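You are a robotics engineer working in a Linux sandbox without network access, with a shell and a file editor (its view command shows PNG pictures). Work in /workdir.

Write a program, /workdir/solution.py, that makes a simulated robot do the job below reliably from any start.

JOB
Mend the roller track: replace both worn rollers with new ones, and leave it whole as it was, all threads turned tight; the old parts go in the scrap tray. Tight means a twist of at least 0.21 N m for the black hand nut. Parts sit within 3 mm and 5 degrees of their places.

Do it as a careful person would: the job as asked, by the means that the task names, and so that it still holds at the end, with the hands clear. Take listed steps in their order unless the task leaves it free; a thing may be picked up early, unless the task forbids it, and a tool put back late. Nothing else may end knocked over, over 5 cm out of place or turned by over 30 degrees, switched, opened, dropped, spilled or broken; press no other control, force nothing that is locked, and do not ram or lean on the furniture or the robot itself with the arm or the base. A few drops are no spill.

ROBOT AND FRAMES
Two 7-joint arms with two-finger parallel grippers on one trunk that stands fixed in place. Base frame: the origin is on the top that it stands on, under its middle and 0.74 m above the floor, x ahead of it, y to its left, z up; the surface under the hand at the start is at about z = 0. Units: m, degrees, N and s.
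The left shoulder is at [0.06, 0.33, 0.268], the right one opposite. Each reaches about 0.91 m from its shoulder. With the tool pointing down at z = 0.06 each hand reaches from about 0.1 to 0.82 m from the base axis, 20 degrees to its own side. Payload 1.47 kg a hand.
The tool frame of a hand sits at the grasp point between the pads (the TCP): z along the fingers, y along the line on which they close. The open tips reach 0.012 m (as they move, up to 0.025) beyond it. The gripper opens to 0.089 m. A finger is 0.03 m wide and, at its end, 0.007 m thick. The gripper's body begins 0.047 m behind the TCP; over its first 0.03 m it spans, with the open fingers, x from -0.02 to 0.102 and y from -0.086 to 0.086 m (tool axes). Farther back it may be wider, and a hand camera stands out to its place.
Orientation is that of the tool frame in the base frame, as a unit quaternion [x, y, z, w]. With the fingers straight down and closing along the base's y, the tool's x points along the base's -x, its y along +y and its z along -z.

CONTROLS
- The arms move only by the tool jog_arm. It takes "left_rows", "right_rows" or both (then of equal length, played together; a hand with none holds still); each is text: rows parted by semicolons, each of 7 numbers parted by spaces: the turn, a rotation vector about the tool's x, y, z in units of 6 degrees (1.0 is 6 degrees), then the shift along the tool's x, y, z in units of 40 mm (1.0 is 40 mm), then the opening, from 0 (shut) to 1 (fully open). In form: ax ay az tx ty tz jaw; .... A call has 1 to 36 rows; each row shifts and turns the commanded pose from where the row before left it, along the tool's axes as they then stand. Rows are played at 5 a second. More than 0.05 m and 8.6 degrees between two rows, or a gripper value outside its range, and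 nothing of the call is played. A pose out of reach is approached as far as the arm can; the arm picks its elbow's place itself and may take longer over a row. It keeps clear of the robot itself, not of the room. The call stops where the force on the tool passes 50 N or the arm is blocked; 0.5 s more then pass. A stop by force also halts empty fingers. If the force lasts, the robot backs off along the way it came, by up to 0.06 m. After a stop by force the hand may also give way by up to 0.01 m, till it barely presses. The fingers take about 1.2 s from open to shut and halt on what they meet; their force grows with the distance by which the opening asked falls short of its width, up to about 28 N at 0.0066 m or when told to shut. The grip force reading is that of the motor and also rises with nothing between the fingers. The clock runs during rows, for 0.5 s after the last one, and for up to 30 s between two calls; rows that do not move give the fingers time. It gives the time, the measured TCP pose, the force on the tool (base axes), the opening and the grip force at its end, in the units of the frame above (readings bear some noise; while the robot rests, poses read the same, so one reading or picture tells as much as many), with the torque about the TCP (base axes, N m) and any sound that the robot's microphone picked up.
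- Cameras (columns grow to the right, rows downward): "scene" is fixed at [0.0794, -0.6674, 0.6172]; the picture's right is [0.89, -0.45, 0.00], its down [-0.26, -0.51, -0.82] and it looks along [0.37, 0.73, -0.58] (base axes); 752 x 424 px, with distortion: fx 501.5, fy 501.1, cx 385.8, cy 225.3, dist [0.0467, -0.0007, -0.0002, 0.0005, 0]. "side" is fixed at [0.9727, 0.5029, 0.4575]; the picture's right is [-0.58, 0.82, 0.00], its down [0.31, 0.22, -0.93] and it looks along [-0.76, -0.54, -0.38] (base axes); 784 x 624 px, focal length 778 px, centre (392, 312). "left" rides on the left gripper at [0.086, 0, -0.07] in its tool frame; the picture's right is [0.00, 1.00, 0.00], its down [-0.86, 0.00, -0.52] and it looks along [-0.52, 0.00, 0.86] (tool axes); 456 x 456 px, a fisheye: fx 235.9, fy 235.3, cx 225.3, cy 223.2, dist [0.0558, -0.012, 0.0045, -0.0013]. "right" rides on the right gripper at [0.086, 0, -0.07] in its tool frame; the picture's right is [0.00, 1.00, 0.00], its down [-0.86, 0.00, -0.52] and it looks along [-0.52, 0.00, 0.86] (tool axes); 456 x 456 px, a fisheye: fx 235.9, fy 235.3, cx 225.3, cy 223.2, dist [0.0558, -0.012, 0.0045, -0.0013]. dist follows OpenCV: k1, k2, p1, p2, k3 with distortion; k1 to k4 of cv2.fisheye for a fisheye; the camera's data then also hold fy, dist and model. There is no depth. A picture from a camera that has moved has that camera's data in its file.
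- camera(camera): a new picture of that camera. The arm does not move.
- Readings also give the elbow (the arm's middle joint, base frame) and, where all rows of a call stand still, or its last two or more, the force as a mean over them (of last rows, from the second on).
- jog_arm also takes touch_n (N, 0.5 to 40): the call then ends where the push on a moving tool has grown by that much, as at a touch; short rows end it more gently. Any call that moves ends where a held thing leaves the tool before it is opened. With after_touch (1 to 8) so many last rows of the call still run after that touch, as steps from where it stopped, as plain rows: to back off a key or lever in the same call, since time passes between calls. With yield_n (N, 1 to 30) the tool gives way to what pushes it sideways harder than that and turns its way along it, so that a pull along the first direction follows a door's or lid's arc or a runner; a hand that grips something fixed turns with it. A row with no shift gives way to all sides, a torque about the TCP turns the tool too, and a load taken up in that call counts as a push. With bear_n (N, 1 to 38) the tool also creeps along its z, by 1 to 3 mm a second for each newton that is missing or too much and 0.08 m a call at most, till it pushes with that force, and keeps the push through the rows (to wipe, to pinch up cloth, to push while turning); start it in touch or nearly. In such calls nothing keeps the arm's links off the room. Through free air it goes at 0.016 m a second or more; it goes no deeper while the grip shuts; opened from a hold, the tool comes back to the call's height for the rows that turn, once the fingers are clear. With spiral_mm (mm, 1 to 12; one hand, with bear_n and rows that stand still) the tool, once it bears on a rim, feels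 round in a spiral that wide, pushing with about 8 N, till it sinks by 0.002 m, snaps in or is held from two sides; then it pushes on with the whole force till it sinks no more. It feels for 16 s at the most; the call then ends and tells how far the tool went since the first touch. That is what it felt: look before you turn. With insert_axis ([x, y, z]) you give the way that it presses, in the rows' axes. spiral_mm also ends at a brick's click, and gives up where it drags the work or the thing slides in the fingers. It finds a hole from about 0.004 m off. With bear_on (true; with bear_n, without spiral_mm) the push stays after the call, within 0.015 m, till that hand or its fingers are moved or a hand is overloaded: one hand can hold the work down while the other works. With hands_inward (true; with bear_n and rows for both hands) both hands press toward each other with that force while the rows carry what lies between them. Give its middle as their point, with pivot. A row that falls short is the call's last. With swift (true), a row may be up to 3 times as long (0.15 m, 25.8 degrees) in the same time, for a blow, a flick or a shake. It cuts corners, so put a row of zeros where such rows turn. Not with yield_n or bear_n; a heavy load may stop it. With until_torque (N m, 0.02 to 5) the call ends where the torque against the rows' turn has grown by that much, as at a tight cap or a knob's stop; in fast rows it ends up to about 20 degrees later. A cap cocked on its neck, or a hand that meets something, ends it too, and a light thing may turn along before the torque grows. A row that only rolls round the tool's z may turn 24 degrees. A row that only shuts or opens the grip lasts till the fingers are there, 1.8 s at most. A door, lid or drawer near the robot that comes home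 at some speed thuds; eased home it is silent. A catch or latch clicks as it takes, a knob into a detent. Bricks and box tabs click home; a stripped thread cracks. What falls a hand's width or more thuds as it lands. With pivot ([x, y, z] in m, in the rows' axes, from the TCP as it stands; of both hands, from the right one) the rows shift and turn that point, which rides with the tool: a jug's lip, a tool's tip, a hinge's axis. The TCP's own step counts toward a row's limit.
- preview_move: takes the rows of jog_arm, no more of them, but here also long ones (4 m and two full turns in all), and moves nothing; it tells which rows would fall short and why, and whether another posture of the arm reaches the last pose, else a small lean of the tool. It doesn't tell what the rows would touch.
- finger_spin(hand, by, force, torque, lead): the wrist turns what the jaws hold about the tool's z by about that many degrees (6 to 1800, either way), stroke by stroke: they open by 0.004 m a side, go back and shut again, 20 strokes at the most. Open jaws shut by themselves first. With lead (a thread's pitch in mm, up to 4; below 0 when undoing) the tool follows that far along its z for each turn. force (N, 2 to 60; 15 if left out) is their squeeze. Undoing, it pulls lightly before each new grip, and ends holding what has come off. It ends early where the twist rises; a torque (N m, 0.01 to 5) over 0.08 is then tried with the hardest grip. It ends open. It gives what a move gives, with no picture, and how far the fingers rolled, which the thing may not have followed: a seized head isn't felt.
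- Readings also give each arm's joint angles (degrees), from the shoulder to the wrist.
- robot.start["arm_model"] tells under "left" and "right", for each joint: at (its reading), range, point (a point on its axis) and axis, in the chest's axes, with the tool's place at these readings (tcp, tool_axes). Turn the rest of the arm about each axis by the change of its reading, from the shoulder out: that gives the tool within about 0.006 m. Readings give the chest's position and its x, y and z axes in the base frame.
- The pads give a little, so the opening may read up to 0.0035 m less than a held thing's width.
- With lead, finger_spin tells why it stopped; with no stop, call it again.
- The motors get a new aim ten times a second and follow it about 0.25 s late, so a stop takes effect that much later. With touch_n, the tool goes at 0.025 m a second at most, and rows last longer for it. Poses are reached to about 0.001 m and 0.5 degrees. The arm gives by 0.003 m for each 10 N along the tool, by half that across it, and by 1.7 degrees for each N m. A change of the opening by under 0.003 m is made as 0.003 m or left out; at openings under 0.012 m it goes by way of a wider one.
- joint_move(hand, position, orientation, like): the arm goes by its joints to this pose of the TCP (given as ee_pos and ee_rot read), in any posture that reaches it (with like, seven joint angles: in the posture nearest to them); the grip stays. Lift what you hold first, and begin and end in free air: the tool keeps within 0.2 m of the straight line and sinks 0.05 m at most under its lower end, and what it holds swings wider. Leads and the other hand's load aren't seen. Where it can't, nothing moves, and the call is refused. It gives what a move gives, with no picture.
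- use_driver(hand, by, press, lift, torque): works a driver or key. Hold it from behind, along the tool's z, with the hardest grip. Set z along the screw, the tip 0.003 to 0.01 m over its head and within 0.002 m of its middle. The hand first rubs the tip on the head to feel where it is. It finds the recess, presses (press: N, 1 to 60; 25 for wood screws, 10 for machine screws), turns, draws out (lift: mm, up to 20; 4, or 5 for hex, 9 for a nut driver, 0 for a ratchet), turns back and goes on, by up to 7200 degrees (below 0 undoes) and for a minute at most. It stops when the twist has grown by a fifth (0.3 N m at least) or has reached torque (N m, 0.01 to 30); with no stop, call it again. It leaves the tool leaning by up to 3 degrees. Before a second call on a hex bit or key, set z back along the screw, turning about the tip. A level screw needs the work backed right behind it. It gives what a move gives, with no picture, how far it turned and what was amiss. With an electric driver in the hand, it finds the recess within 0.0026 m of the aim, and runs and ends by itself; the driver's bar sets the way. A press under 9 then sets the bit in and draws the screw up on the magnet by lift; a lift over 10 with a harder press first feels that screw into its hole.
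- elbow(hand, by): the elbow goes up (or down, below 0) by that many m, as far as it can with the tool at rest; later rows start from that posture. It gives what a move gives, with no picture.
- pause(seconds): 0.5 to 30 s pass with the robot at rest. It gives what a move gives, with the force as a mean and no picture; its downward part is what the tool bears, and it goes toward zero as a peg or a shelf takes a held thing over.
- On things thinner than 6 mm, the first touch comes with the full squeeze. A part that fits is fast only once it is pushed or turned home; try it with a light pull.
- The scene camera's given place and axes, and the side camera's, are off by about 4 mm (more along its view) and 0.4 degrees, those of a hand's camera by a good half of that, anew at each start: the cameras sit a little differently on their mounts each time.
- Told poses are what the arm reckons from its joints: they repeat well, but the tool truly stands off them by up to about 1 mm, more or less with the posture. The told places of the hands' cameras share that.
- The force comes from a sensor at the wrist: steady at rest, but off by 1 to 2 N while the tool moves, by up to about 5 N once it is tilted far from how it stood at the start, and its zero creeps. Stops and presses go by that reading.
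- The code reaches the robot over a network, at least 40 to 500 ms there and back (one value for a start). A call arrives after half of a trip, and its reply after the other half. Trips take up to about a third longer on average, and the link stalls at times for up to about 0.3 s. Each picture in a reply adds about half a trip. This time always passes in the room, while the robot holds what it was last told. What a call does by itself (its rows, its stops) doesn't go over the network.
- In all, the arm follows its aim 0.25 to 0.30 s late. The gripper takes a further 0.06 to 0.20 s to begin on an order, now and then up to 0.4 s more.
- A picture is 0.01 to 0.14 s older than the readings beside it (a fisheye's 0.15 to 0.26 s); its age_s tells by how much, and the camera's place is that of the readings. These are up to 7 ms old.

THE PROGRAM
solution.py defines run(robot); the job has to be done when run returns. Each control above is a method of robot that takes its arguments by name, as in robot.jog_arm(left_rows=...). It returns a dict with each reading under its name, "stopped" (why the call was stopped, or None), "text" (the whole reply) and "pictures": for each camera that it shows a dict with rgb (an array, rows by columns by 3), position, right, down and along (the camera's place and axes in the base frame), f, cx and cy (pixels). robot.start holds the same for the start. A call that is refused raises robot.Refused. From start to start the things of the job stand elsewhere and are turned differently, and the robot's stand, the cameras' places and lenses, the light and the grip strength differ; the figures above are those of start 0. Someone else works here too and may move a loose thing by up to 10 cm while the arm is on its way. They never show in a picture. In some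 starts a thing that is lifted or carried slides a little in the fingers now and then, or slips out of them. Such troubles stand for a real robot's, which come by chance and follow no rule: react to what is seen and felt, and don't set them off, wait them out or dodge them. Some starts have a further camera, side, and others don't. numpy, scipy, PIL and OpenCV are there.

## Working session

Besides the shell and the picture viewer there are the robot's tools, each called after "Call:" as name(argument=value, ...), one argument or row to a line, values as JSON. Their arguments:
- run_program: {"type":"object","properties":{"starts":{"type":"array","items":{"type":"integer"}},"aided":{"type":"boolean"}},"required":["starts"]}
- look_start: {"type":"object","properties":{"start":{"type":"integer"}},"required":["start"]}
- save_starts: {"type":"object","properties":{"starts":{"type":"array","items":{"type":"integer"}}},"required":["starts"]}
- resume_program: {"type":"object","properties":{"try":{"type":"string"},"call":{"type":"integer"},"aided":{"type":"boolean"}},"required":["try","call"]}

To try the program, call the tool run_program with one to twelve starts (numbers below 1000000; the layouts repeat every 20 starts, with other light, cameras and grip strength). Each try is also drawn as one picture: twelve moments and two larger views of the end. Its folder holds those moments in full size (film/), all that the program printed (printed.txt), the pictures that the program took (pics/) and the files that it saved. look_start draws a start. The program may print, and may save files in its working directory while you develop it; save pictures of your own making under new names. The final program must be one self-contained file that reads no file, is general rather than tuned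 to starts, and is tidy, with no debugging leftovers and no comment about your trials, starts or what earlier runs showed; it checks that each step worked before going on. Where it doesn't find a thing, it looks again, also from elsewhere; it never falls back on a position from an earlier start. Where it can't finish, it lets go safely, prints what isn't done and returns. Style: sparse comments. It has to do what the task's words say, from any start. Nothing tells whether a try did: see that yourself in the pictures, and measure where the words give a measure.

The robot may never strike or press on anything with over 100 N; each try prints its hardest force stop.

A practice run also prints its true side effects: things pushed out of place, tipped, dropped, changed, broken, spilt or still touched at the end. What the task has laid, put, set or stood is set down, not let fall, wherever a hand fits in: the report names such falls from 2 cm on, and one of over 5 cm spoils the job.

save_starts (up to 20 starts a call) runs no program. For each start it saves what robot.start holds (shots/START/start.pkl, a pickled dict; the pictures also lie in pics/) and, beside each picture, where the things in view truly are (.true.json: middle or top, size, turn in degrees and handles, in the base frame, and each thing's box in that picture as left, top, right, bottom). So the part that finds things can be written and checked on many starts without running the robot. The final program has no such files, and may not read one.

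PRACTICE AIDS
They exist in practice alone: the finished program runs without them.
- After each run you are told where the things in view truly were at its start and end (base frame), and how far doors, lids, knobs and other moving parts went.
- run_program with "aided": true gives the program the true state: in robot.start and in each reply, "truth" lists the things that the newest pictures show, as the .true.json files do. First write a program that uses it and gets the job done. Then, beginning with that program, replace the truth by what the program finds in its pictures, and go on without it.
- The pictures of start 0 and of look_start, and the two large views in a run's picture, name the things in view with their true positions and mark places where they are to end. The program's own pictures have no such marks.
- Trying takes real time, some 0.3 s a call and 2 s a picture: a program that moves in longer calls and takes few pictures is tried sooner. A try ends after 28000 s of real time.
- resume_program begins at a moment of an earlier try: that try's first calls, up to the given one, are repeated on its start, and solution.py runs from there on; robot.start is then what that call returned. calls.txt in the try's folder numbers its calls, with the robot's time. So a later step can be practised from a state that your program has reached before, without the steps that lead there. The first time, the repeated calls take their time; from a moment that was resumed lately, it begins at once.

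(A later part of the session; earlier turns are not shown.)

Call:
run_program(
  starts=[12,2,23,25,27,31],
  aided=true,
)

```text
start 12: the program ran to its end; ended at 429 s after 121 calls; force stops 3, the hardest at 50 N; side effects: none; picture: runs/012_start12/film.png
truly, at the start (base frame, m): orange roller middle [0.28, 0.23, 0.046], turned -90.0 degrees; orange roller middle [0.219, 0.429, 0.025], turned -71.0 degrees; orange roller middle [0.28, 0.126, 0.046], turned -90.0 degrees; orange roller middle [0.239, 0.373, 0.025], turned -71.0 degrees; orange roller middle [0.28, 0.022, 0.046], turned -90.0 degrees; orange roller middle [0.28, -0.03, 0.046], turned -90.0 degrees; white guide rail middle [0.221, 0.1, 0.064], turned -90.0 degrees; white guide rail middle [0.339, 0.1, 0.064], turned -90.0 degrees; yellow sensor bridge middle [0.28, 0.1, 0.089], turned -90.0 degrees; black hand nut middle [0.221, 0.1, 0.094], turned -90.0 degrees; black hand nut middle [0.339, 0.1, 0.094], turned -90.0 degrees; worn roller middle [0.28, 0.178, 0.046], turned -90.0 degrees; worn roller middle [0.28, 0.074, 0.046], turned -90.0 degrees; scrap top [0.21, -0.178, 0.004], turned -110.0 degrees; leaflet middle [0.487, 0.175, 0.133], turned -88.0 degrees; scrap tray middle [0.21, -0.178, 0.018], turned -110.0 degrees
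truly, at the end (base frame, m): orange roller middle [0.28, 0.23, 0.046], turned -90.0 degrees; orange roller middle [0.219, 0.429, 0.025], turned -71.0 degrees; orange roller middle [0.28, 0.126, 0.046], turned -90.0 degrees; orange roller middle [0.239, 0.373, 0.025], turned -71.0 degrees; orange roller middle [0.28, 0.022, 0.046], turned -90.0 degrees; orange roller middle [0.28, -0.03, 0.046], turned -90.0 degrees; white guide rail middle [0.221, 0.1, 0.064], turned -90.0 degrees; white guide rail middle [0.339, 0.1, 0.064], turned -90.0 degrees; yellow sensor bridge middle [0.28, 0.1, 0.089], turned -90.0 degrees; black hand nut middle [0.058, 0.219, 0.015], turned 11.0 degrees; black hand nut middle [0.339, 0.1, 0.094], turned -82.0 degrees; worn roller middle [0.28, 0.178, 0.046], turned -90.0 degrees; worn roller middle [0.28, 0.074, 0.046], turned -90.0 degrees; scrap top [0.21, -0.178, 0.004], turned -110.0 degrees; leaflet middle [0.487, 0.175, 0.133], turned -88.0 degrees; roller cradle middle [0.229, 0.401, 0.014], turned -71.0 degrees
While trying to take off the near nut: test drop
While trying to take off the near nut: the left arm was stopped: stopped in row 2 (left hand): the force on the tool passed its limit at 50 N (the readings are from after the stop); the commanded pose is now the measured one
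While trying to take off the near nut: the left arm does not reach [0.32 0.09 0.11]
While trying to take off the near nut: the near nut is not found
While trying to take off the near nut: the left arm was stopped: stopped in row 6 (left hand): the force on the tool passed its limit at 50 N (the readings are from after the stop); the commanded pose is now the measured one
While trying to take off the near nut: the left arm was stopped: stopped in row 6 (left hand): the force on the tool passed its limit at 50 N (the readings are from after the stop); the commanded pose is now the measured one
Not done: take off the near nut; take off the far nut; take off the bridge; take off the near rail; take off the far rail; find the worn rollers; scrap the first worn roller; scrap the second worn roller; fit the first new roller; fit the second new roller; fit the far rail; fit the near rail; fit the bridge; tighten the near nut; tighten the far nut; check the finished track

start 2: the program ran to its end; ended at 1060 s after 365 calls; force stops 0; side effects: none; picture: runs/012_start2/film.png
truly, at the start (base frame, m): orange roller middle [0.43, 0.33, 0.046], turned -90.0 degrees; orange roller middle [0.344, 0.502, 0.025], turned -76.0 degrees; orange roller middle [0.43, 0.226, 0.046], turned -90.0 degrees; orange roller middle [0.359, 0.444, 0.025], turned -76.0 degrees; orange roller middle [0.43, 0.122, 0.046], turned -90.0 degrees; orange roller middle [0.43, 0.07, 0.046], turned -90.0 degrees; white guide rail middle [0.371, 0.2, 0.064], turned -90.0 degrees; white guide rail middle [0.489, 0.2, 0.064], turned -90.0 degrees; yellow sensor bridge middle [0.43, 0.2, 0.089], turned -90.0 degrees; black hand nut middle [0.371, 0.2, 0.094], turned -90.0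 degrees; black hand nut middle [0.489, 0.2, 0.094], turned -90.0 degrees; worn roller middle [0.43, 0.278, 0.046], turned -90.0 degrees; worn roller middle [0.43, 0.174, 0.046], turned -90.0 degrees; scrap top [0.402, -0.097, 0.004], turned -56.0 degrees; scrap tray middle [0.402, -0.097, 0.018], turned -56.0 degrees; roller cradle middle [0.351, 0.473, 0.014], turned -76.0 degrees
truly, at the end (base frame, m): orange roller middle [0.43, 0.33, 0.046], turned -90.0 degrees; orange roller middle [0.344, 0.502, 0.025], turned -76.0 degrees; orange roller middle [0.43, 0.226, 0.046], turned -90.0 degrees; orange roller middle [0.359, 0.444, 0.025], turned -76.0 degrees; orange roller middle [0.43, 0.122, 0.046], turned -90.0 degrees; orange roller middle [0.429, 0.07, 0.046], turned -90.0 degrees; white guide rail middle [0.395, 0.635, 0.009], turned -40.0 degrees; white guide rail middle [0.185, 0.68, 0.009], turned -40.0 degrees; yellow sensor bridge middle [0.515, 0.665, 0.016], turned 30.0 degrees; black hand nut middle [0.305, 0.65, 0.009], turned 93.0 degrees; black hand nut middle [0.394, 0.739, 0.009], turned -150.0 degrees; worn roller middle [0.43, 0.278, 0.046], turned -90.0 degrees; worn roller middle [0.386, -0.073, 0.018], turned -54.0 degrees; scrap top [0.402, -0.097, 0.004], turned -56.0 degrees; scrap tray middle [0.402, -0.097, 0.018], turned -56.0 degrees; leaflet middle [0.688, 0.258, 0.133], turned -80.0 degrees
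While trying to take off the near nut: test drop
While trying to take off the near rail: test drop
While trying to take off the far rail: test drop
While trying to scrap the first worn roller: test drop
While trying to scrap the first worn roller: the first worn roller is not found
While trying to scrap the first worn roller: the first worn roller is not found
While trying to scrap the first worn roller: the first worn roller is not found
While trying to scrap the first worn roller: the first worn roller is not found
While trying to scrap the first worn roller: the first worn roller is not found
Not done: scrap the first worn roller; scrap the second worn roller; fit the first new roller; fit the second new roller; fit the far rail; fit the near rail; fit the bridge; tighten the near nut; tighten the far nut; check the finished track

start 23: the program ran to its end; ended at 671 s after 187 calls; force stops 0; side effects: none; picture: runs/012_start23/film.png
truly, at the start (base frame, m): orange roller middle [0.38, 0.18, 0.046], turned -90.0 degrees; orange roller middle [0.419, 0.342, 0.025], turned -94.0 degrees; orange roller middle [0.38, 0.076, 0.046], turned -90.0 degrees; orange roller middle [0.414, 0.282, 0.025], turned -94.0 degrees; orange roller middle [0.38, -0.028, 0.046], turned -90.0 degrees; orange roller middle [0.38, -0.08, 0.046], turned -90.0 degrees; white guide rail middle [0.321, 0.05, 0.064], turned -90.0 degrees; white guide rail middle [0.439, 0.05, 0.064], turned -90.0 degrees; yellow sensor bridge middle [0.38, 0.05, 0.089], turned -90.0 degrees; black hand nut middle [0.321, 0.05, 0.094], turned -90.0 degrees; black hand nut middle [0.439, 0.05, 0.094], turned -90.0 degrees; worn roller middle [0.38, 0.128, 0.046], turned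 -90.0 degrees; worn roller middle [0.38, 0.024, 0.046], turned -90.0 degrees; scrap top [0.334, -0.221, 0.004], turned -112.0 degrees; scrap tray middle [0.334, -0.221, 0.018], turned -112.0 degrees; leaflet middle [0.634, 0.117, 0.133], turned -88.0 degrees
truly, at the end (base frame, m): orange roller middle [0.38, 0.18, 0.046], turned -90.0 degrees; orange roller middle [0.419, 0.342, 0.025], turned -94.0 degrees; orange roller middle [0.38, 0.076, 0.046], turned -90.0 degrees; orange roller middle [0.414, 0.282, 0.025], turned -94.0 degrees; orange roller middle [0.38, -0.028, 0.046], turned -90.0 degrees; orange roller middle [0.38, -0.08, 0.046], turned -90.0 degrees; white guide rail middle [0.365, 0.47, 0.009], turned -10.0 degrees; white guide rail middle [0.5, 0.559, 0.009], turned -50.0 degrees; yellow sensor bridge middle [0.306, 0.59, 0.016], turned -90.0 degrees; black hand nut middle [0.17, 0.635, 0.009], turned -130.0 degrees; black hand nut middle [0.425, 0.53, 0.009], turned -90.0 degrees; worn roller middle [0.38, 0.128, 0.046], turned -90.0 degrees; worn roller middle [0.329, -0.24, 0.018], turned -110.0 degrees; scrap top [0.334, -0.221, 0.004], turned -112.0 degrees; scrap tray middle [0.334, -0.221, 0.018], turned -112.0 degrees
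While trying to take off the bridge: test drop
While trying to scrap the first worn roller: test drop
While trying to scrap the first worn roller: the left arm does not reach [ 0.41 -0.24  0.34]
While trying to scrap the first worn roller: the left arm does not reach [ 0.41 -0.24  0.34]
While trying to scrap the first worn roller: the left arm does not reach [ 0.41 -0.24  0.34]
While trying to scrap the first worn roller: the left arm does not reach [ 0.41 -0.23  0.34]
While trying to scrap the first worn roller: the left arm does not reach [ 0.41 -0.23  0.34]
Not done: scrap the first worn roller; scrap the second worn roller; fit the first new roller; fit the second new roller; fit the far rail; fit the near rail; fit the bridge; tighten the near nut; tighten the far nut; check the finished track

start 25: the program ran to its end; ended at 363 s after 103 calls; force stops 3, the hardest at 58 N; side effects: none; picture: runs/012_start25/film.png
truly, at the start (base frame, m): orange roller middle [0.38, 0.28, 0.046], turned -90.0 degrees; orange roller middle [0.386, 0.488, 0.025], turned -109.0 degrees; orange roller middle [0.38, 0.176, 0.046], turned -90.0 degrees; orange roller middle [0.366, 0.431, 0.025], turned -109.0 degrees; orange roller middle [0.38, 0.072, 0.046], turned -90.0 degrees; orange roller middle [0.38, 0.02, 0.046], turned -90.0 degrees; white guide rail middle [0.321, 0.15, 0.064], turned -90.0 degrees; white guide rail middle [0.439, 0.15, 0.064], turned -90.0 degrees; yellow sensor bridge middle [0.38, 0.15, 0.089], turned -90.0 degrees; black hand nut middle [0.321, 0.15, 0.094], turned -90.0 degrees; black hand nut middle [0.439, 0.15, 0.094], turned -90.0 degrees; worn roller middle [0.38, 0.228, 0.046], turned -90.0 degrees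; worn roller middle [0.38, 0.124, 0.046], turned -90.0 degrees; scrap top [0.326, -0.155, 0.004], turned -80.0 degrees; leaflet middle [0.657, 0.179, 0.133], turned -98.0 degrees; roller cradle middle [0.376, 0.46, 0.014], turned -109.0 degrees
truly, at the end (base frame, m): orange roller middle [0.38, 0.28, 0.046], turned -90.0 degrees; orange roller middle [0.386, 0.488, 0.025], turned -109.0 degrees; orange roller middle [0.381, 0.176, 0.046], turned -90.0 degrees; orange roller middle [0.366, 0.431, 0.025], turned -109.0 degrees; orange roller middle [0.379, 0.072, 0.046], turned -90.0 degrees; orange roller middle [0.38, 0.02, 0.046], turned -90.0 degrees; white guide rail middle [0.32, 0.151, 0.064], turned -90.0 degrees; white guide rail middle [0.439, 0.15, 0.064], turned -90.0 degrees; yellow sensor bridge middle [0.38, 0.15, 0.089], turned -90.0 degrees; black hand nut middle [0.402, 0.203, 0.017], turned 20.0 degrees; black hand nut middle [0.439, 0.15, 0.094], turned -90.0 degrees; worn roller middle [0.379, 0.228, 0.046], turned -90.0 degrees; worn roller middle [0.38, 0.124, 0.046], turned -90.0 degrees; scrap top [0.326, -0.155, 0.004], turned -80.0 degrees; leaflet middle [0.657, 0.179, 0.133], turned -98.0 degrees; roller cradle middle [0.376, 0.46, 0.014], turned -109.0 degrees
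While trying to take off the near nut: test drop
While trying to take off the near nut: the left arm was stopped: stopped in row 1 (left hand): the force on the tool passed its limit at 58 N (the readings are from after the stop); the commanded pose is now the measured one
While trying to take off the near nut: the left arm was stopped: stopped in row 6 (left hand): the force on the tool passed its limit at 50 N (the readings are from after the stop); the commanded pose is now the measured one
While trying to take off the near nut: the left arm does not reach [0.35 0.09 0.07]
While trying to take off the near nut: the left arm was stopped: stopped in row 2 (left hand): the force on the tool passed its limit at 50 N (the readings are from after the stop); the commanded pose is now the measured one
While trying to take off the near nut: the left arm does not reach [0.38 0.21 0.07]
Not done: take off the near nut; take off the far nut; take off the bridge; take off the near rail; take off the far rail; find the worn rollers; scrap the first worn roller; scrap the second worn roller; fit the first new roller; fit the second new roller; fit the far rail; fit the near rail; fit the bridge; tighten the near nut; tighten the far nut; check the finished track

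start 27: the program ran to its end; ended at 359 s after 120 calls; force stops 1, the hardest at 50 N; side effects: none; picture: runs/012_start27/film.png
truly, at the start (base frame, m): orange roller middle [0.38, 0.28, 0.046], turned -90.0 degrees; orange roller middle [0.432, 0.475, 0.025], turned -95.0 degrees; orange roller middle [0.38, 0.176, 0.046], turned -90.0 degrees; orange roller middle [0.427, 0.415, 0.025], turned -95.0 degrees; orange roller middle [0.38, 0.072, 0.046], turned -90.0 degrees; orange roller middle [0.38, 0.02, 0.046], turned -90.0 degrees; white guide rail middle [0.321, 0.15, 0.064], turned -90.0 degrees; white guide rail middle [0.439, 0.15, 0.064], turned -90.0 degrees; yellow sensor bridge middle [0.38, 0.15, 0.089], turned -90.0 degrees; black hand nut middle [0.321, 0.15, 0.094], turned -90.0 degrees; black hand nut middle [0.439, 0.15, 0.094], turned -90.0 degrees; worn roller middle [0.38, 0.228, 0.046], turned -90.0 degrees; worn roller middle [0.38, 0.124, 0.046], turned -90.0 degrees; scrap top [0.46, -0.131, 0.004], turned -80.0 degrees; roller cradle middle [0.429, 0.445, 0.014], turned -95.0 degrees; scrap tray middle [0.46, -0.131, 0.018], turned -80.0 degrees
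truly, at the end (base frame, m): orange roller middle [0.38, 0.28, 0.046], turned -90.0 degrees; orange roller middle [0.432, 0.475, 0.025], turned -95.0 degrees; orange roller middle [0.38, 0.176, 0.046], turned -90.0 degrees; orange roller middle [0.427, 0.415, 0.025], turned -95.0 degrees; orange roller middle [0.38, 0.072, 0.046], turned -90.0 degrees; orange roller middle [0.38, 0.02, 0.046], turned -90.0 degrees; white guide rail middle [0.321, 0.15, 0.064], turned -90.0 degrees; white guide rail middle [0.439, 0.15, 0.064], turned -90.0 degrees; yellow sensor bridge middle [0.38, 0.15, 0.089], turned -90.0 degrees; black hand nut middle [0.299, -0.175, 0.015], turned 5.0 degrees; black hand nut middle [0.439, 0.15, 0.094], turned -90.0 degrees; worn roller middle [0.38, 0.228, 0.046], turned -90.0 degrees; worn roller middle [0.38, 0.124, 0.046], turned -90.0 degrees; scrap top [0.46, -0.131, 0.004], turned -80.0 degrees; leaflet middle [0.671, 0.243, 0.133], turned -86.0 degrees; scrap tray middle [0.46, -0.131, 0.018], turned -80.0 degrees
While trying to take off the near nut: test drop
While trying to take off the near nut: the left arm was stopped: stopped in row 6 (left hand): the force on the tool passed its limit at 50 N (the readings are from after the stop); the commanded pose is now the measured one
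While trying to take off the near nut: the left arm does not reach [0.45 0.18 0.1 ]
While trying to take off the near nut: something is in the way of the fingers at the near nut
While trying to take off the near nut: the left arm does not reach [0.42 0.15 0.12]
While trying to take off the near nut: the left arm does not reach [0.42 0.15 0.12]
Not done: take off the near nut; take off the far nut; take off the bridge; take off the near rail; take off the far rail; find the worn rollers; scrap the first worn roller; scrap the second worn roller; fit the first new roller; fit the second new roller; fit the far rail; fit the near rail; fit the bridge; tighten the near nut; tighten the far nut; check the finished track

start 31: the program ran to its end; ended at 1096 s after 354 calls; force stops 0; side effects: none; picture: runs/012_start31/film.png
truly, at the start (base frame, m): orange roller middle [0.28, 0.13, 0.046], turned -90.0 degrees; orange roller middle [0.346, 0.325, 0.025], turned -121.0 degrees; orange roller middle [0.28, 0.026, 0.046], turned -90.0 degrees; orange roller middle [0.315, 0.273, 0.025], turned -121.0 degrees; orange roller middle [0.28, -0.078, 0.046], turned -90.0 degrees; orange roller middle [0.28, -0.13, 0.046], turned -90.0 degrees; white guide rail middle [0.221, 0.0, 0.064], turned -90.0 degrees; white guide rail middle [0.339, 0.0, 0.064], turned -90.0 degrees; yellow sensor bridge middle [0.28, 0.0, 0.089], turned -90.0 degrees; black hand nut middle [0.221, 0.0, 0.094], turned -90.0 degrees; black hand nut middle [0.339, 0.0, 0.094], turned -90.0 degrees; worn roller middle [0.28, 0.078, 0.046], turned -90.0 degrees; worn roller middle [0.28, -0.026, 0.046], turned -90.0 degrees; scrap top [0.274, -0.339, 0.004], turned -96.0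 degrees; leaflet middle [0.553, 0.006, 0.133], turned -92.0 degrees; roller cradle middle [0.331, 0.299, 0.014], turned -121.0 degrees
truly, at the end (base frame, m): orange roller middle [0.28, 0.13, 0.046], turned -90.0 degrees; orange roller middle [0.346, 0.325, 0.025], turned -121.0 degrees; orange roller middle [0.28, 0.026, 0.046], turned -90.0 degrees; orange roller middle [0.315, 0.273, 0.025], turned -121.0 degrees; orange roller middle [0.28, -0.078, 0.046], turned -90.0 degrees; orange roller middle [0.28, -0.13, 0.046], turned -90.0 degrees; white guide rail middle [0.38, 0.44, 0.009], turned -50.0 degrees; white guide rail middle [0.485, 0.515, 0.009], turned -60.0 degrees; yellow sensor bridge middle [0.365, 0.575, 0.016], turned -140.0 degrees; black hand nut middle [0.472, 0.411, 0.009], turned 62.0 degrees; black hand nut middle [0.56, 0.321, 0.009], turned -1.0 degrees; worn roller middle [0.28, 0.078, 0.046], turned -90.0 degrees; worn roller middle [0.278, -0.317, 0.018], turned -98.0 degrees; scrap top [0.274, -0.339, 0.004], turned -96.0 degrees; scrap tray middle [0.274, -0.339, 0.018], turned -96.0 degrees; circlip carton middle [0.6, -0.635, 0.045], turned -98.0 degrees
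While trying to take off the near nut: test drop
While trying to take off the near nut: test drop
While trying to take off the far nut: test drop
While trying to take off the near rail: test drop
While trying to take off the near rail: test drop
While trying to take off the far rail: the far rail has slipped out of the fingers
While trying to take off the far rail: test drop
While trying to scrap the first worn roller: test drop
While trying to scrap the first worn roller: the first worn roller is not found
While trying to scrap the first worn roller: the first worn roller is not found
While trying to scrap the first worn roller: the first worn roller is not found
While trying to scrap the first worn roller: the first worn roller is not found
While trying to scrap the first worn roller: the first worn roller is not found
Not done: scrap the first worn roller; scrap the second worn roller; fit the first new roller; fit the second new roller; fit the far rail; fit the near rail; fit the bridge; tighten the near nut; tighten the far nut; check the finished track
```

```bash
cd /workdir && wc -l src/* && cat src/a_geom.py src/b_vision.py
```

```text
   92 src/a_geom.py
  273 src/b_vision.py
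  215 src/c_hand.py
  421 src/d_job.py
  102 src/z_dev.py
 1103 total
"""Mend the roller track.

The nuts, the bridge and the rails are taken off and laid on free spots of the table, the worn
rollers go to the scrap tray, the new ones into their slots, and the track is built up again.
Poses are 4 x 4 matrices in the base frame; lengths are in m and angles in degrees.
"""
import math

import cv2
import numpy as np
from numpy.linalg import inv, norm
from scipy import ndimage
from scipy.optimize import least_squares
from scipy.spatial.transform import Rotation

# The track's frame: x along the rollers, y along the rails, origin on the table under its middle.
STUD_X = 0.059
PIN_Y = 0.104
SLOTS_Y = (np.arange(6) - 2.5) * 0.052
STUD_TOP = 0.099
TRACK_SIZE = (0.18, 0.32)
CRADLE_SIZE = (0.14, 0.11)
CRADLE_Z = 0.025
TRAY_SIZE = (0.19, 0.15)
TRAY_FLOOR = 0.004
TRAY_RIM = 0.035
THREAD_LENGTH = 0.0075
THREAD_PITCH_MM = 1.25
TIGHT_NM = 0.3

ATTEMPTS = 6
FULL_OPENING = 0.089
CARRY_Z = 0.155
HIGH_Z = 0.34
TABLE_RGB = np.array([90.0, 115.0, 148.0])
FINGERS = np.array([(0, y, 0) for y in (-0.025, 0.025)])
GRIPPER = np.array([(x, y, 0) for x in (0.0, 0.06) for y in (-0.035, 0.0, 0.035)])
FINGERS_DOWN = np.diag([1.0, -1.0, -1.0, 1.0])


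class Trouble(Exception):
    """A step has not worked."""


def shift(x=0.0, y=0.0, z=0.0):
    pose = np.eye(4)
    pose[:3, 3] = x, y, z
    return pose


def turn(x=0.0, y=0.0, z=0.0):
    pose = np.eye(4)
    pose[:3, :3] = Rotation.from_rotvec([x, y, z], degrees=True).as_matrix()
    return pose


def flat(x, y, z, yaw):
    return shift(x, y, z) @ turn(z=yaw)


def nudge(six):
    return shift(*six[:3]) @ turn(*six[3:6])


def as_six(pose):
    return np.r_[pose[:3, 3], Rotation.from_matrix(pose[:3, :3]).as_rotvec(degrees=True)]


def apply(pose, points):
    return np.asarray(points) @ pose[:3, :3].T + pose[:3, 3]


def wrap(angle, period=360.0):
    return (angle + period / 2) % period - period / 2


def yaw_of(pose):
    return math.degrees(math.atan2(pose[1, 0], pose[0, 0]))


def lean_of(pose):
    return as_six(turn(z=-yaw_of(pose)) @ pose)[3:]


def at_height(pose, z):
    return shift(z=z - pose[2, 3]) @ pose


def apart(a, b):
    return norm(a[:2, 3] - b[:2, 3])


# ---------------------------------------------------------------- pictures

def tip_reach(opening):
    return np.interp(opening, [0.0, 0.02, 0.032, 0.045, 0.06, 0.089], [0.0244, 0.0254, 0.025, 0.0235, 0.0212, 0.0127])


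def colour_masks(rgb):
    hue, sat, val = cv2.split(cv2.cvtColor(np.ascontiguousarray(rgb, np.float32), cv2.COLOR_RGB2HSV))
    hue = wrap(hue)
    return {
        "table": (hue > -165) & (hue < -128) & (sat > 0.22) & (val > 45),
        "white": (sat < 0.2) & (val > 140),
        "yellow": (hue > 41) & (hue < 66) & (sat > 0.42) & (val > 70),
        "orange": (hue > 10) & (hue < 29) & (sat > 0.58) & (val > 85),
        "brown": (hue > -5) & (hue < 27) & (sat > 0.14) & (sat < 0.52) & (val > 30) & (val < 170),
        "red": (hue > -20) & (hue < 9) & (sat > 0.45) & (val > 45),
        "black": (sat < 0.24) & (val < 95),
    }


class View:
    """A white-balanced picture of a hand camera, with the pose and opening of that hand."""

    def __init__(self, picture, tool, opening, mount, gains):
        self.lens = picture["f"], picture["fy"], picture["cx"], picture["cy"], np.array(picture["dist"])
        self.told = shift(*picture["position"])
        axes = np.array([picture["right"], picture["down"], picture["along"]]).T
        self.told[:3, :3] = Rotation.from_matrix(axes).as_matrix()
        self.camera = self.told @ mount
        self.tool, self.opening = tool, opening
        rgb = cv2.GaussianBlur(np.asarray(picture["rgb"], np.float32), (0, 0), 0.7)
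        table = colour_masks(rgb * gains)["table"]
        self.gains = TABLE_RGB / np.median(rgb[table], axis=0) if table.mean() > 0.04 else gains
        self.rgb = (rgb * self.gains).astype(np.float32)

    def pixels(self, local):
        fx, fy, cx, cy, k = self.lens
        radius = np.hypot(local[..., 0], local[..., 1]) + 1e-12
        t = np.arctan2(radius, local[..., 2])
        scale = t * (1 + k[0] * t**2 + k[1] * t**4 + k[2] * t**6 + k[3] * t**8) / radius
        return np.stack([cx + fx * scale * local[..., 0], cy + fy * scale * local[..., 1]], -1)

    def project(self, points):
        return self.pixels(apply(inv(self.camera), points))

    def sees(self, points):
        """Which points lie in the picture and are not hidden by the gripper."""
        local = apply(inv(self.camera), points)
        uv = self.pixels(local)
        size = np.array(self.rgb.shape[1::-1])
        seen = (local[..., 2] > 0) & (uv > 3).all(-1) & (uv < size - 4).all(-1)
        seen &= norm(uv - size / 2, axis=-1) < 0.57 * size[0]
        to_tool = inv(self.tool)
        eye = apply(to_tool, self.camera[:3, 3])
        ray = apply(to_tool, points) - eye
        run = np.minimum(ray[..., 0], -1e-9)
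        seen &= eye[2] + ray[..., 2] * (0.037 - eye[0]) / run > -0.0492
        tip = tip_reach(self.opening)
        for x in (0.017, 0.006, -0.006, -0.017):
            t = (x - eye[0]) / run
            out = np.abs(eye[1] + t * ray[..., 1]) - self.opening / 2
            back = tip - (eye[2] + t * ray[..., 2])
            thick = np.interp(back, [0.0, 0.015, 0.035, 0.06], [0.009, 0.014, 0.024, 0.07])
            seen &= ~((t < 1) & (back > -0.002) & (out > -0.0015) & (out < thick))
        return seen

    def sample(self, uv, image=None):
        uv = uv.astype(np.float32)
        return cv2.remap(self.rgb if image is None else image, uv[..., 0], uv[..., 1], cv2.INTER_LINEAR)

    def colours_at(self, points):
        """Colour masks at a grid of points, and where they are valid."""
        seen = self.sees(points)
        masks = colour_masks(self.sample(self.project(points)))
        return {name: mask & seen for name, mask in masks.items()}, seen

    def share(self, colour, pose, size):
        """How much of a flat patch shows that colour."""
        masks, seen = self.colours_at(apply(pose, grid((0, 0), 0.5, 0.05, 0.0) * (*size, 0)))
        return masks[colour].sum() / max(1, seen.sum())


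def grid(centre, half, cell, z):
    steps = np.arange(-round(half / cell), round(half / cell) + 1) * cell
    x, y = np.meshgrid(centre[0] + steps, centre[1] + steps, indexing="ij")
    return np.stack([x, y, np.full_like(x, z)], -1)


def find_bars(view, colour, size, z, centre, half, offsets=(0.0,), least=0.55):
    """Coloured bars of that size at height z, best first, as (score, x, y, yaw)."""
    cell = 0.002 if half < 0.32 else 0.003
    points = grid(centre, half, cell, z)
    masks, seen = view.colours_at(points)
    mask, seen = masks[colour].astype(np.float32), seen.astype(np.float32)
    rim = 0.012
    local = grid((0, 0), math.hypot(size[0] / 2, size[1] / 2 + max(offsets)) + rim, cell, 0.0)
    best, best_yaw = np.zeros_like(mask), np.zeros_like(mask)
    step = 180 if size[0] == size[1] else min(6.0, 0.6 / size[0])
    for yaw in np.arange(0, 180, step):
        along, across, _ = np.moveaxis(apply(turn(z=-yaw), local), -1, 0)
        if size[0] == size[1]:
            outside = np.hypot(along, across) - size[0] / 2
        else:
            across = np.min([np.abs(across - offset) for offset in offsets], axis=0)
            outside = np.maximum(np.abs(along) - size[0] / 2, across - size[1] / 2)
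        shares = []
        for zone in (outside <= 0, (outside > 0.002) & (outside < rim)):
            kernel = (zone / zone.sum()).astype(np.float32)
            hit, valid = (cv2.filter2D(a, -1, kernel, borderType=cv2.BORDER_CONSTANT) for a in (mask, seen))
            shares.append(hit / np.maximum(valid, 0.75))
        score = shares[0] - shares[1]
        best_yaw[score > best] = yaw
        best = np.maximum(best, score)
    found = []
    while best.max() > least:
        i = np.unravel_index(best.argmax(), best.shape)
        found.append((best[i], *points[i][:2], best_yaw[i]))
        local = np.abs(apply(inv(flat(*points[i], best_yaw[i])), points))
        best[(local[..., 0] < size[0] * 0.7) & (local[..., 1] < size[1] * 0.9)] = 0
    return found


# An outline is a set of points on a part's edges, each with the direction that leads off the part.

def segment(a, b, count, outward):
    t = (np.arange(count)[:, None] + 0.5) / count
    return np.hstack([np.array(a) * (1 - t) + np.array(b) * t, np.tile(outward, (count, 1))])


def ring(centre, radius, count, sign=1.0, axes=(0, 1)):
    angle = (np.arange(count) + 0.5) * 2 * np.pi / count
    radial = np.zeros((count, 3))
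    radial[:, axes[0]], radial[:, axes[1]] = np.cos(angle), np.sin(angle)
    return np.hstack([centre + radial * radius, radial * sign])


def plate(length, width, z, holes=()):
    x, y = length / 2, width / 2
    pieces = [segment((-x + 0.003, s * y, z), (x - 0.003, s * y, z), 30, (0, s, 0)) for s in (-1, 1)]
    pieces += [segment((s * x, -y * 0.8, z), (s * x, y * 0.8, z), 8, (s, 0, 0)) for s in (-1, 1)]
    pieces += [ring((place, 0, z), bore / 2, 14, -1.0) for place, bore in holes]
    return np.vstack(pieces)


def drum(eye, axis, ends, radius):
    """The silhouette of a cylinder about one of the frame's axes."""
    across = [i for i in range(3) if i != axis]
    unit = np.eye(3)[axis]
    pieces = []
    for end, sign in zip(ends, (-1, 1)):
        circle = ring(unit * end, radius, 36, axes=across)
        to_eye = eye - circle[:, :3]
        side, face = (to_eye * circle[:, 3:]).sum(1) > 0, sign * to_eye[:, axis] > 0
        circle[:, 3:] += sign * unit * np.where(side, 1.0, 0.0)[:, None]
        pieces.append(circle[side != face])
    distance = norm(eye[across])
    if distance > radius * 1.2:
        for sign in (-1, 1):
            angle = math.atan2(eye[across[1]], eye[across[0]]) + sign * math.acos(radius / distance)
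            radial = np.zeros(3)
            radial[across] = math.cos(angle), math.sin(angle)
            count = int((ends[1] - ends[0]) / 0.004)
            pieces.append(segment(unit * ends[0] + radial * radius, unit * ends[1] + radial * radius, count, radial))
    return np.vstack(pieces)


class Kind:
    """What a sort of part looks like and how it is held. Its frame has x along it and z up."""

    def __init__(self, colour, tint, size, top, bottom, seat_z, grip_z, outline):
        self.colour, self.tint = colour, np.array(tint, np.float32)
        self.size, self.top, self.bottom = size, top, bottom
        self.seat_z, self.grip_z, self.outline = seat_z, grip_z, outline
        self.spine = np.linspace((-0.5, 0, 0), (0.5, 0, 0), 15) * (size[0] - size[1])
        # How far its pose may be off (x, y, z, roll, pitch, yaw) in each situation.
        if size[0] == size[1]:
            self.lying = [0.01, 0.01, 0.0003, 0, 0, 0]
            self.fallen = [0.01, 0.01, 0.01, 3, 3, 0]
            self.held = [0.003, 0.0005, 0.005, 0, 5, 0]
            self.seated = [0.0005, 0.0005, 0.004, 0, 0, 0]
        else:
            self.lying = [0.01, 0.01, 0.001, 0.3, 0.3, 5]
            self.fallen = [0.01, 0.01, 0.01, 0, 6, 5]
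            self.held = [0.01, 0.0007, 0.007, 0.3, 8, 0.7]
            self.seated = [0.005, 0.005, 0, 0, 0.5, 3]


RAIL = Kind("white", (0.1, 0.3, 0.6), (0.3, 0.018), 0.009, 0.009, 0.064, 0.0195,
            lambda eye: plate(0.3, 0.018, 0.009, [(-PIN_Y, 0.0068), (0.0, 0.0092), (PIN_Y, 0.0068)]))
BRIDGE = Kind("yellow", (-0.5, 1.5, -1.0), (0.156, 0.032), 0.006, 0.006, 0.079, 0.0215,
              lambda eye: plate(0.156, 0.032, 0.006, [(-STUD_X, 0.0094), (STUD_X, 0.0094)]))
NUT = Kind("black", (-0.3, -0.4, -0.3), (0.032, 0.032), 0.009, 0.009, 0.094, 0.0195,
           lambda eye: drum(eye, 2, (-0.004, 0.009), 0.0155))
ROLLER = Kind("orange", (1.0, -1.0, 0.0), (0.094, 0.028), 0.0, 0.014, 0.046, 0.013,
              lambda eye: drum(eye, 0, (-0.0473, 0.0473), 0.014))
WORN = Kind("brown", (1.0, 0.0, -1.0), (0.094, 0.028), 0.0, 0.014, 0.046, 0.013, ROLLER.outline)
TRAY = Kind("red", (1.0, -1.0, 0.0), TRAY_SIZE, 0.0, TRAY_RIM, TRAY_RIM, 0.0,
            lambda eye: plate(*TRAY_SIZE, 0.0))


def match_edges(view, kind, to_camera, reach):
    """For each visible outline point, the nearby pixel where the part's tint falls off most."""
    outline = kind.outline(inv(to_camera)[:3, 3])
    outline = outline[view.sees(apply(view.camera @ to_camera, outline[:, :3]))]
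    if not len(outline):
        return np.zeros((0, 3)), np.zeros((0, 2)), np.zeros((0, 2)), 0
    points = outline[:, :3]
    uv = view.pixels(apply(to_camera, points))
    normal = view.pixels(apply(to_camera, points + 2e-4 * outline[:, 3:])) - uv
    normal /= norm(normal, axis=1, keepdims=True) + 1e-12
    steps = np.arange(-reach - 1, reach + 1.01, 0.5)
    profile = view.sample(uv[:, None] + steps[None, :, None] * normal[:, None], view.rgb @ kind.tint)
    fall, steps = profile[:, :-4] - profile[:, 4:], steps[2:-2]
    top = (fall * np.exp(-0.5 * (steps / reach) ** 2)).argmax(1)
    rows = np.arange(len(points))
    for _ in range(2):
        top = np.clip(top, 1, len(steps) - 2)
        top += np.stack([fall[rows, top + d] for d in (-1, 0, 1)]).argmax(0) - 1
    inner = np.clip(top, 1, len(steps) - 2)
    before, peak, after = (fall[rows, inner + d] for d in (-1, 0, 1))
    offset = steps[inner] + 0.25 * (after - before) / np.maximum(2 * peak - before - after, 1e-3)
    good = (top == inner) & (peak > 7)
    return points[good], (uv + offset[:, None] * normal)[good], normal[good], len(points)


def fit_edges(sights, spread, reaches):
    """Fit parameters, about 0 with that spread, to (view, kind, parameters -> pose in camera) sights.

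    Returns them with the share of the visible outline that found an edge.
    """
    spread = np.r_[spread, 0.3]
    free = spread > 0
    values = np.zeros(len(spread))

    def misses(scaled):
        values[free] = scaled * spread[free]
        return np.concatenate([((view.pixels(apply(pose(values), points)) - uv) * normal).sum(1) + values[-1]
                               for (view, _, pose), (points, uv, normal, _) in zip(sights, matches)])

    def residuals(scaled):
        miss = misses(scaled)
        return np.r_[np.sign(miss) * soft * np.sqrt(np.log1p((miss / soft) ** 2)), scaled * 0.7]

    scaled = np.zeros(free.sum())
    for reach in reaches:
        matches = [match_edges(view, kind, pose(values), reach) for view, kind, pose in sights]
        soft = max(0.5, reach / 3)
        scaled = least_squares(residuals, scaled, method="lm", max_nfev=12 * (len(scaled) + 1)).x
        miss = misses(scaled)
    return values[:-1], (np.abs(miss) < 1.0).sum() / max(30, sum(match[3] for match in matches))


def refine(views, kind, guess, spread, reaches=(8, 5, 3, 2)):
    """The part's pose, and how well its outline fits there."""
    sights = [(view, kind, lambda v, start=inv(view.camera) @ guess: start @ nudge(v)) for view in views]
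    values, support = fit_edges(sights, spread, reaches)
    return guess @ nudge(values), support


def rail_seat(track, side):
    return track @ flat(side * STUD_X, 0, RAIL.seat_z, -90)


def calibrate(views, track):
    """The camera's true mounting and the track's pose, from several views of the rails."""
    def sight(view, side):
        return view, RAIL, lambda v: inv(view.told @ nudge(v)) @ rail_seat(track @ flat(*v[6:10]), side)

    sights = [sight(view, side) for view in views for side in (-1, 1)]
    spread = [0.003] * 3 + [0.4] * 3 + [0.01, 0.01, 0.0002, 2.0]
    values, support = fit_edges(sights, spread, (12, 8, 4, 2, 2))
    return nudge(values), track @ flat(*values[6:10]), support
```

```bash
cd /workdir && cat src/c_hand.py
```

```text
# ---------------------------------------------------------------- free room on the table

class Table:
    """A map of where the table has been seen bare, and of how far each place is from tall things."""

    CELL = 0.005

    def __init__(self):
        self.points = grid((0.4, 0.1), 0.8, self.CELL, 0.0)
        self.bare = np.zeros(self.points.shape[:2], bool)
        self.airway = np.ones(self.bare.shape)

    def add(self, view):
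        self.bare |= ndimage.binary_closing(view.colours_at(self.points)[0]["table"])

    def under(self, things, margin=0.0):
        """The cells under things, given as (pose, size)."""
        covered = np.zeros_like(self.bare)
        for pose, size in things:
            local = np.abs(apply(inv(flat(*pose[:3, 3], yaw_of(pose))), self.points))
            covered |= (local[..., 0] < size[0] / 2 + margin) & (local[..., 1] < size[1] / 2 + margin)
        return covered

    def clearance(self, free):
        return ndimage.distance_transform_edt(np.pad(free, 1))[1:-1, 1:-1] * self.CELL

    def at(self, clearance, places):
        index = np.rint((places[..., :2] - self.points[0, 0, :2]) / self.CELL).astype(int)
        index = np.clip(index, 0, len(clearance) - 1)
        return clearance[index[..., 0], index[..., 1]]

    def chart_airway(self, track, low_things):
        self.airway = self.clearance(self.bare | self.under(low_things, 0.03) | self.under([(track, TRACK_SIZE)], 0.07))

    def spot(self, hand, kind, start, track, low_things):
        """A pose, best near start, in which the hand can lay a part down with room all round."""
        room = self.clearance(self.bare & ~self.under(low_things + [(track, TRACK_SIZE)]))
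        headroom = self.clearance((self.bare | self.under(low_things, 0.03)) & ~self.under([(track, TRACK_SIZE)], -0.015))
        places = self.points[::3, ::3].reshape(-1, 3)
        reach, trunk = norm(places - hand.base[:3, 3], axis=1), hand.trunk_gap(places)
        usable = (reach > 0.26) & (reach < 0.63) & (places[:, 0] > 0.1) & (trunk > 0.15)
        places, reach, trunk = places[usable], reach[usable], trunk[usable]
        options = []
        for heading in range(-120, 121, 10):
            def least(clearance, points):
                return self.at(clearance, places[:, None] + apply(turn(z=heading), points)).min(1)
            beside = np.minimum(least(room, kind.spine) - kind.size[1] / 2 - 0.015, least(room, FINGERS) - 0.03)
            above = np.minimum(least(headroom, GRIPPER) - 0.062, least(headroom, kind.spine) - 0.02)
            cost = (0.6 * norm(places[:, :2] - start[:2, 3], axis=1) + 0.0005 * abs(heading - yaw_of(start))
                    - 6 * np.minimum(beside, 0.035) - 4 * np.minimum(above, 0.09)
                    + 4 * np.maximum(0, np.abs(reach - 0.45) - 0.12) + 4 * np.maximum(0, 0.24 - trunk))
            fits = np.minimum(beside, above) > 0
            options += [(c, *place[:2], heading) for c, place in zip(cost[fits], places[fits])]
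        for _, x, y, heading in sorted(options):
            pose = flat(x, y, kind.bottom, heading)
            if abs(hand.wrist(pose)) < 115:
                return pose
        raise Trouble("there is no room on the table to lay a part down")


# ---------------------------------------------------------------- arms

class Hand:
    """An arm. Its pose is that of the TCP, with z up the fingers and x toward the camera's side."""

    def __init__(self, robot, side, table):
        self.robot, self.side, self.table = robot, side, table
        self.sign = 1 if side == "left" else -1
        self.base = shift(0.06, 0.33 * self.sign)
        self.mount, self.gains = np.eye(4), np.ones(3)
        self.read(robot.start)
        self.aim, self.jaw, self.load = self.pose, FULL_OPENING, None

    def read(self, reply):
        tool = shift(*reply[f"{self.side}_ee_pos"])
        tool[:3, :3] = Rotation.from_quat(reply[f"{self.side}_ee_rot"]).as_matrix()
        self.pose = tool @ FINGERS_DOWN
        self.z = tool[2, 3]
        self.width = reply[f"{self.side}_gripper_width"]
        self.force = np.array(reply[f"{self.side}_force"])
        self.roll = self.sign * reply[f"{self.side}_joint angles"][6]
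        self.stopped = reply.get("stopped") or ""
        return reply

    def azimuth(self, pose):
        x, y = pose[:2, 3] - self.base[:2, 3]
        return math.degrees(math.atan2(y, x))

    def wrist(self, pose):
        return wrap(yaw_of(pose) - self.azimuth(pose))

    def trunk_gap(self, places):
        """How far from the trunk the arm passes when it reaches to these places."""
        base = self.base[:2, 3]
        out = places[..., :2] - base
        share = np.clip(-(out @ base) / ((out**2).sum(-1) + 1e-9), 0, 1)
        return norm(base + share[..., None] * out, axis=-1)

    def strain(self, pose):
        """Above 1 where the place is too near or too far for this arm."""
        return max(abs(apart(pose, self.base) - 0.45) / 0.25, 0.115 / self.trunk_gap(pose[:3, 3]))

    def path(self, start, end, step, swing=None):
        """Evenly spaced poses along a straight line, bent round the arm's own base."""
        if swing is None:
            swing = wrap(yaw_of(end) - yaw_of(start))
        places = np.linspace(start[:3, 3], end[:3, 3], 200)
        out = places[:, :2] - self.base[:2, 3]
        reach = norm(out, axis=1, keepdims=True)
        berth = min(reach[0, 0], reach[-1, 0], 0.28 if self.load and self.load.kind is RAIL else 0.25)
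        places[:, :2] += out * np.maximum(0, berth / reach - 1)
        run = np.r_[0, np.cumsum(norm(np.diff(places, axis=0), axis=1) + 1e-9)]
        lean, tilt = lean_of(start), lean_of(end) - lean_of(start)
        length = run[-1] * (1.3 if apart(start, end) > 0.1 else 1.0)
        count = max(1, math.ceil(length / step), math.ceil((abs(swing) + norm(tilt)) / 7.5))
        return [flat(*[np.interp(t * run[-1], run, axis) for axis in places.T], yaw_of(start) + swing * t)
                @ turn(*(lean + tilt * t)) for t in np.arange(1, count + 1) / count]

    def jog(self, poses, **options):
        for first in range(0, len(poses), 36):
            rows = []
            for pose in poses[first:first + 36]:
                step = as_six(FINGERS_DOWN @ inv(self.aim) @ pose @ FINGERS_DOWN)
                rows.append(" ".join(f"{v:.5f}" for v in (*step[3:] / 6, *step[:3] / 0.04, self.jaw / FULL_OPENING)))
                self.aim = pose
            self.read(self.robot.jog_arm(**{f"{self.side}_rows": ";".join(rows)}, **options))
            miss = as_six(inv(self.aim) @ self.pose)
            if self.stopped or "bear_n" in options or norm(miss[:3]) > 0.002 or norm(miss[3:]) > 1.2:
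                self.aim = self.pose
            else:
                self.aim = self.aim @ nudge(miss * 0.3)
            if self.load and (self.width < self.load.kind.size[1] - 0.006 or "left the tool" in self.stopped):
                part, self.load = self.load, None
                part.pose, part.astray = flat(*self.pose[:2, 3], part.pose[2, 3], yaw_of(self.pose)), True
                raise Trouble(f"the {part.name} has slipped out of the fingers")
            if self.stopped:
                return

    def move(self, target, step=0.045, swing=None):
        """Go to a pose in free air."""
        for _ in range(3):
            self.jog(self.path(self.aim, target, step, swing))
            if self.stopped:
                raise Trouble(f"the {self.side} arm was stopped: {self.stopped}")
            miss = as_six(inv(target) @ self.pose)
            if norm(miss[:3]) < 0.003 and norm(miss[3:]) < 1.5:
                return
            swing = None
        raise Trouble(f"the {self.side} arm does not reach {target[:3, 3].round(3)}")

    def settle(self, target):
        """Go to a pose as exactly as the readings allow."""
        for _ in range(4):
            self.move(target, step=0.01)
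            miss = as_six(inv(target) @ self.pose)
            if norm(miss[:2]) < 0.0005 and abs(miss[5]) < 0.3:
                return

    def rise(self, z, step=0.03):
        if self.z < z - 0.002:
            self.move(at_height(self.aim, z), step)

    def travel(self, target):
        """Up, across and down, with the wrist turning within its range; high where tall things are near."""
        if apart(self.pose, target) > 0.025 or abs(wrap(yaw_of(target) - yaw_of(self.pose))) > 15:
            wrist = self.roll + wrap(self.wrist(self.aim) - self.roll)
            swing = self.wrist(target) - wrist + wrap(self.azimuth(target) - self.azimuth(self.aim))
            bulk = np.vstack([GRIPPER, apply(self.load.grip, self.load.kind.spine)]) if self.load else GRIPPER
            swept = np.array([apply(pose, bulk) for pose in self.path(self.aim, target, 0.03, swing)])
            low = max(self.z, target[2, 3]) < 0.28 and self.table.at(self.table.airway, swept).min() > 0.025
            height = CARRY_Z if low else HIGH_Z
            self.rise(height)
            self.move(at_height(target, max(height, target[2, 3])), swing=swing)
        if abs(self.z - target[2, 3]) > 0.002 or apart(self.pose, target) > 0.002:
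            self.move(target)

    def rest(self):
        aside = flat(0.3, 0.62 * self.sign, HIGH_Z, 40 * self.sign)
        if norm(aside[:3, 3] - self.pose[:3, 3]) > 0.02:
            self.travel(aside)

    def lower(self, target, step=0.002, touch=3.0):
        """Go down to a pose; tells whether something was touched on the way."""
        self.jog(self.path(self.aim, target, step), touch_n=touch)
        return bool(self.stopped)

    def grip(self, opening):
        self.jaw = opening
        self.jog([self.aim])

    def release(self):
        self.load = None
        self.grip(min(FULL_OPENING, self.width + 0.012))

    def lift_elbow(self):
        try:
            self.read(self.robot.elbow(hand=self.side, by=0.3))
            self.aim = self.pose
        except self.robot.Refused:
            pass

    def spin(self, degrees, **options):
        reply = self.read(self.robot.finger_spin(hand=self.side, by=degrees, force=15, **options))
        self.aim = self.pose
        self.jaw = 0.0 if reply[f"{self.side}_gripper_force"] > 5 else self.width

    def view(self, reply):
        view = View(reply["pictures"][self.side], self.pose @ FINGERS_DOWN, self.width, self.mount, self.gains)
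        self.gains = view.gains
        return view

    def look(self):
        self.read(self.robot.pause(seconds=0.5))
        return self.view(self.robot.camera(camera=self.side))
```

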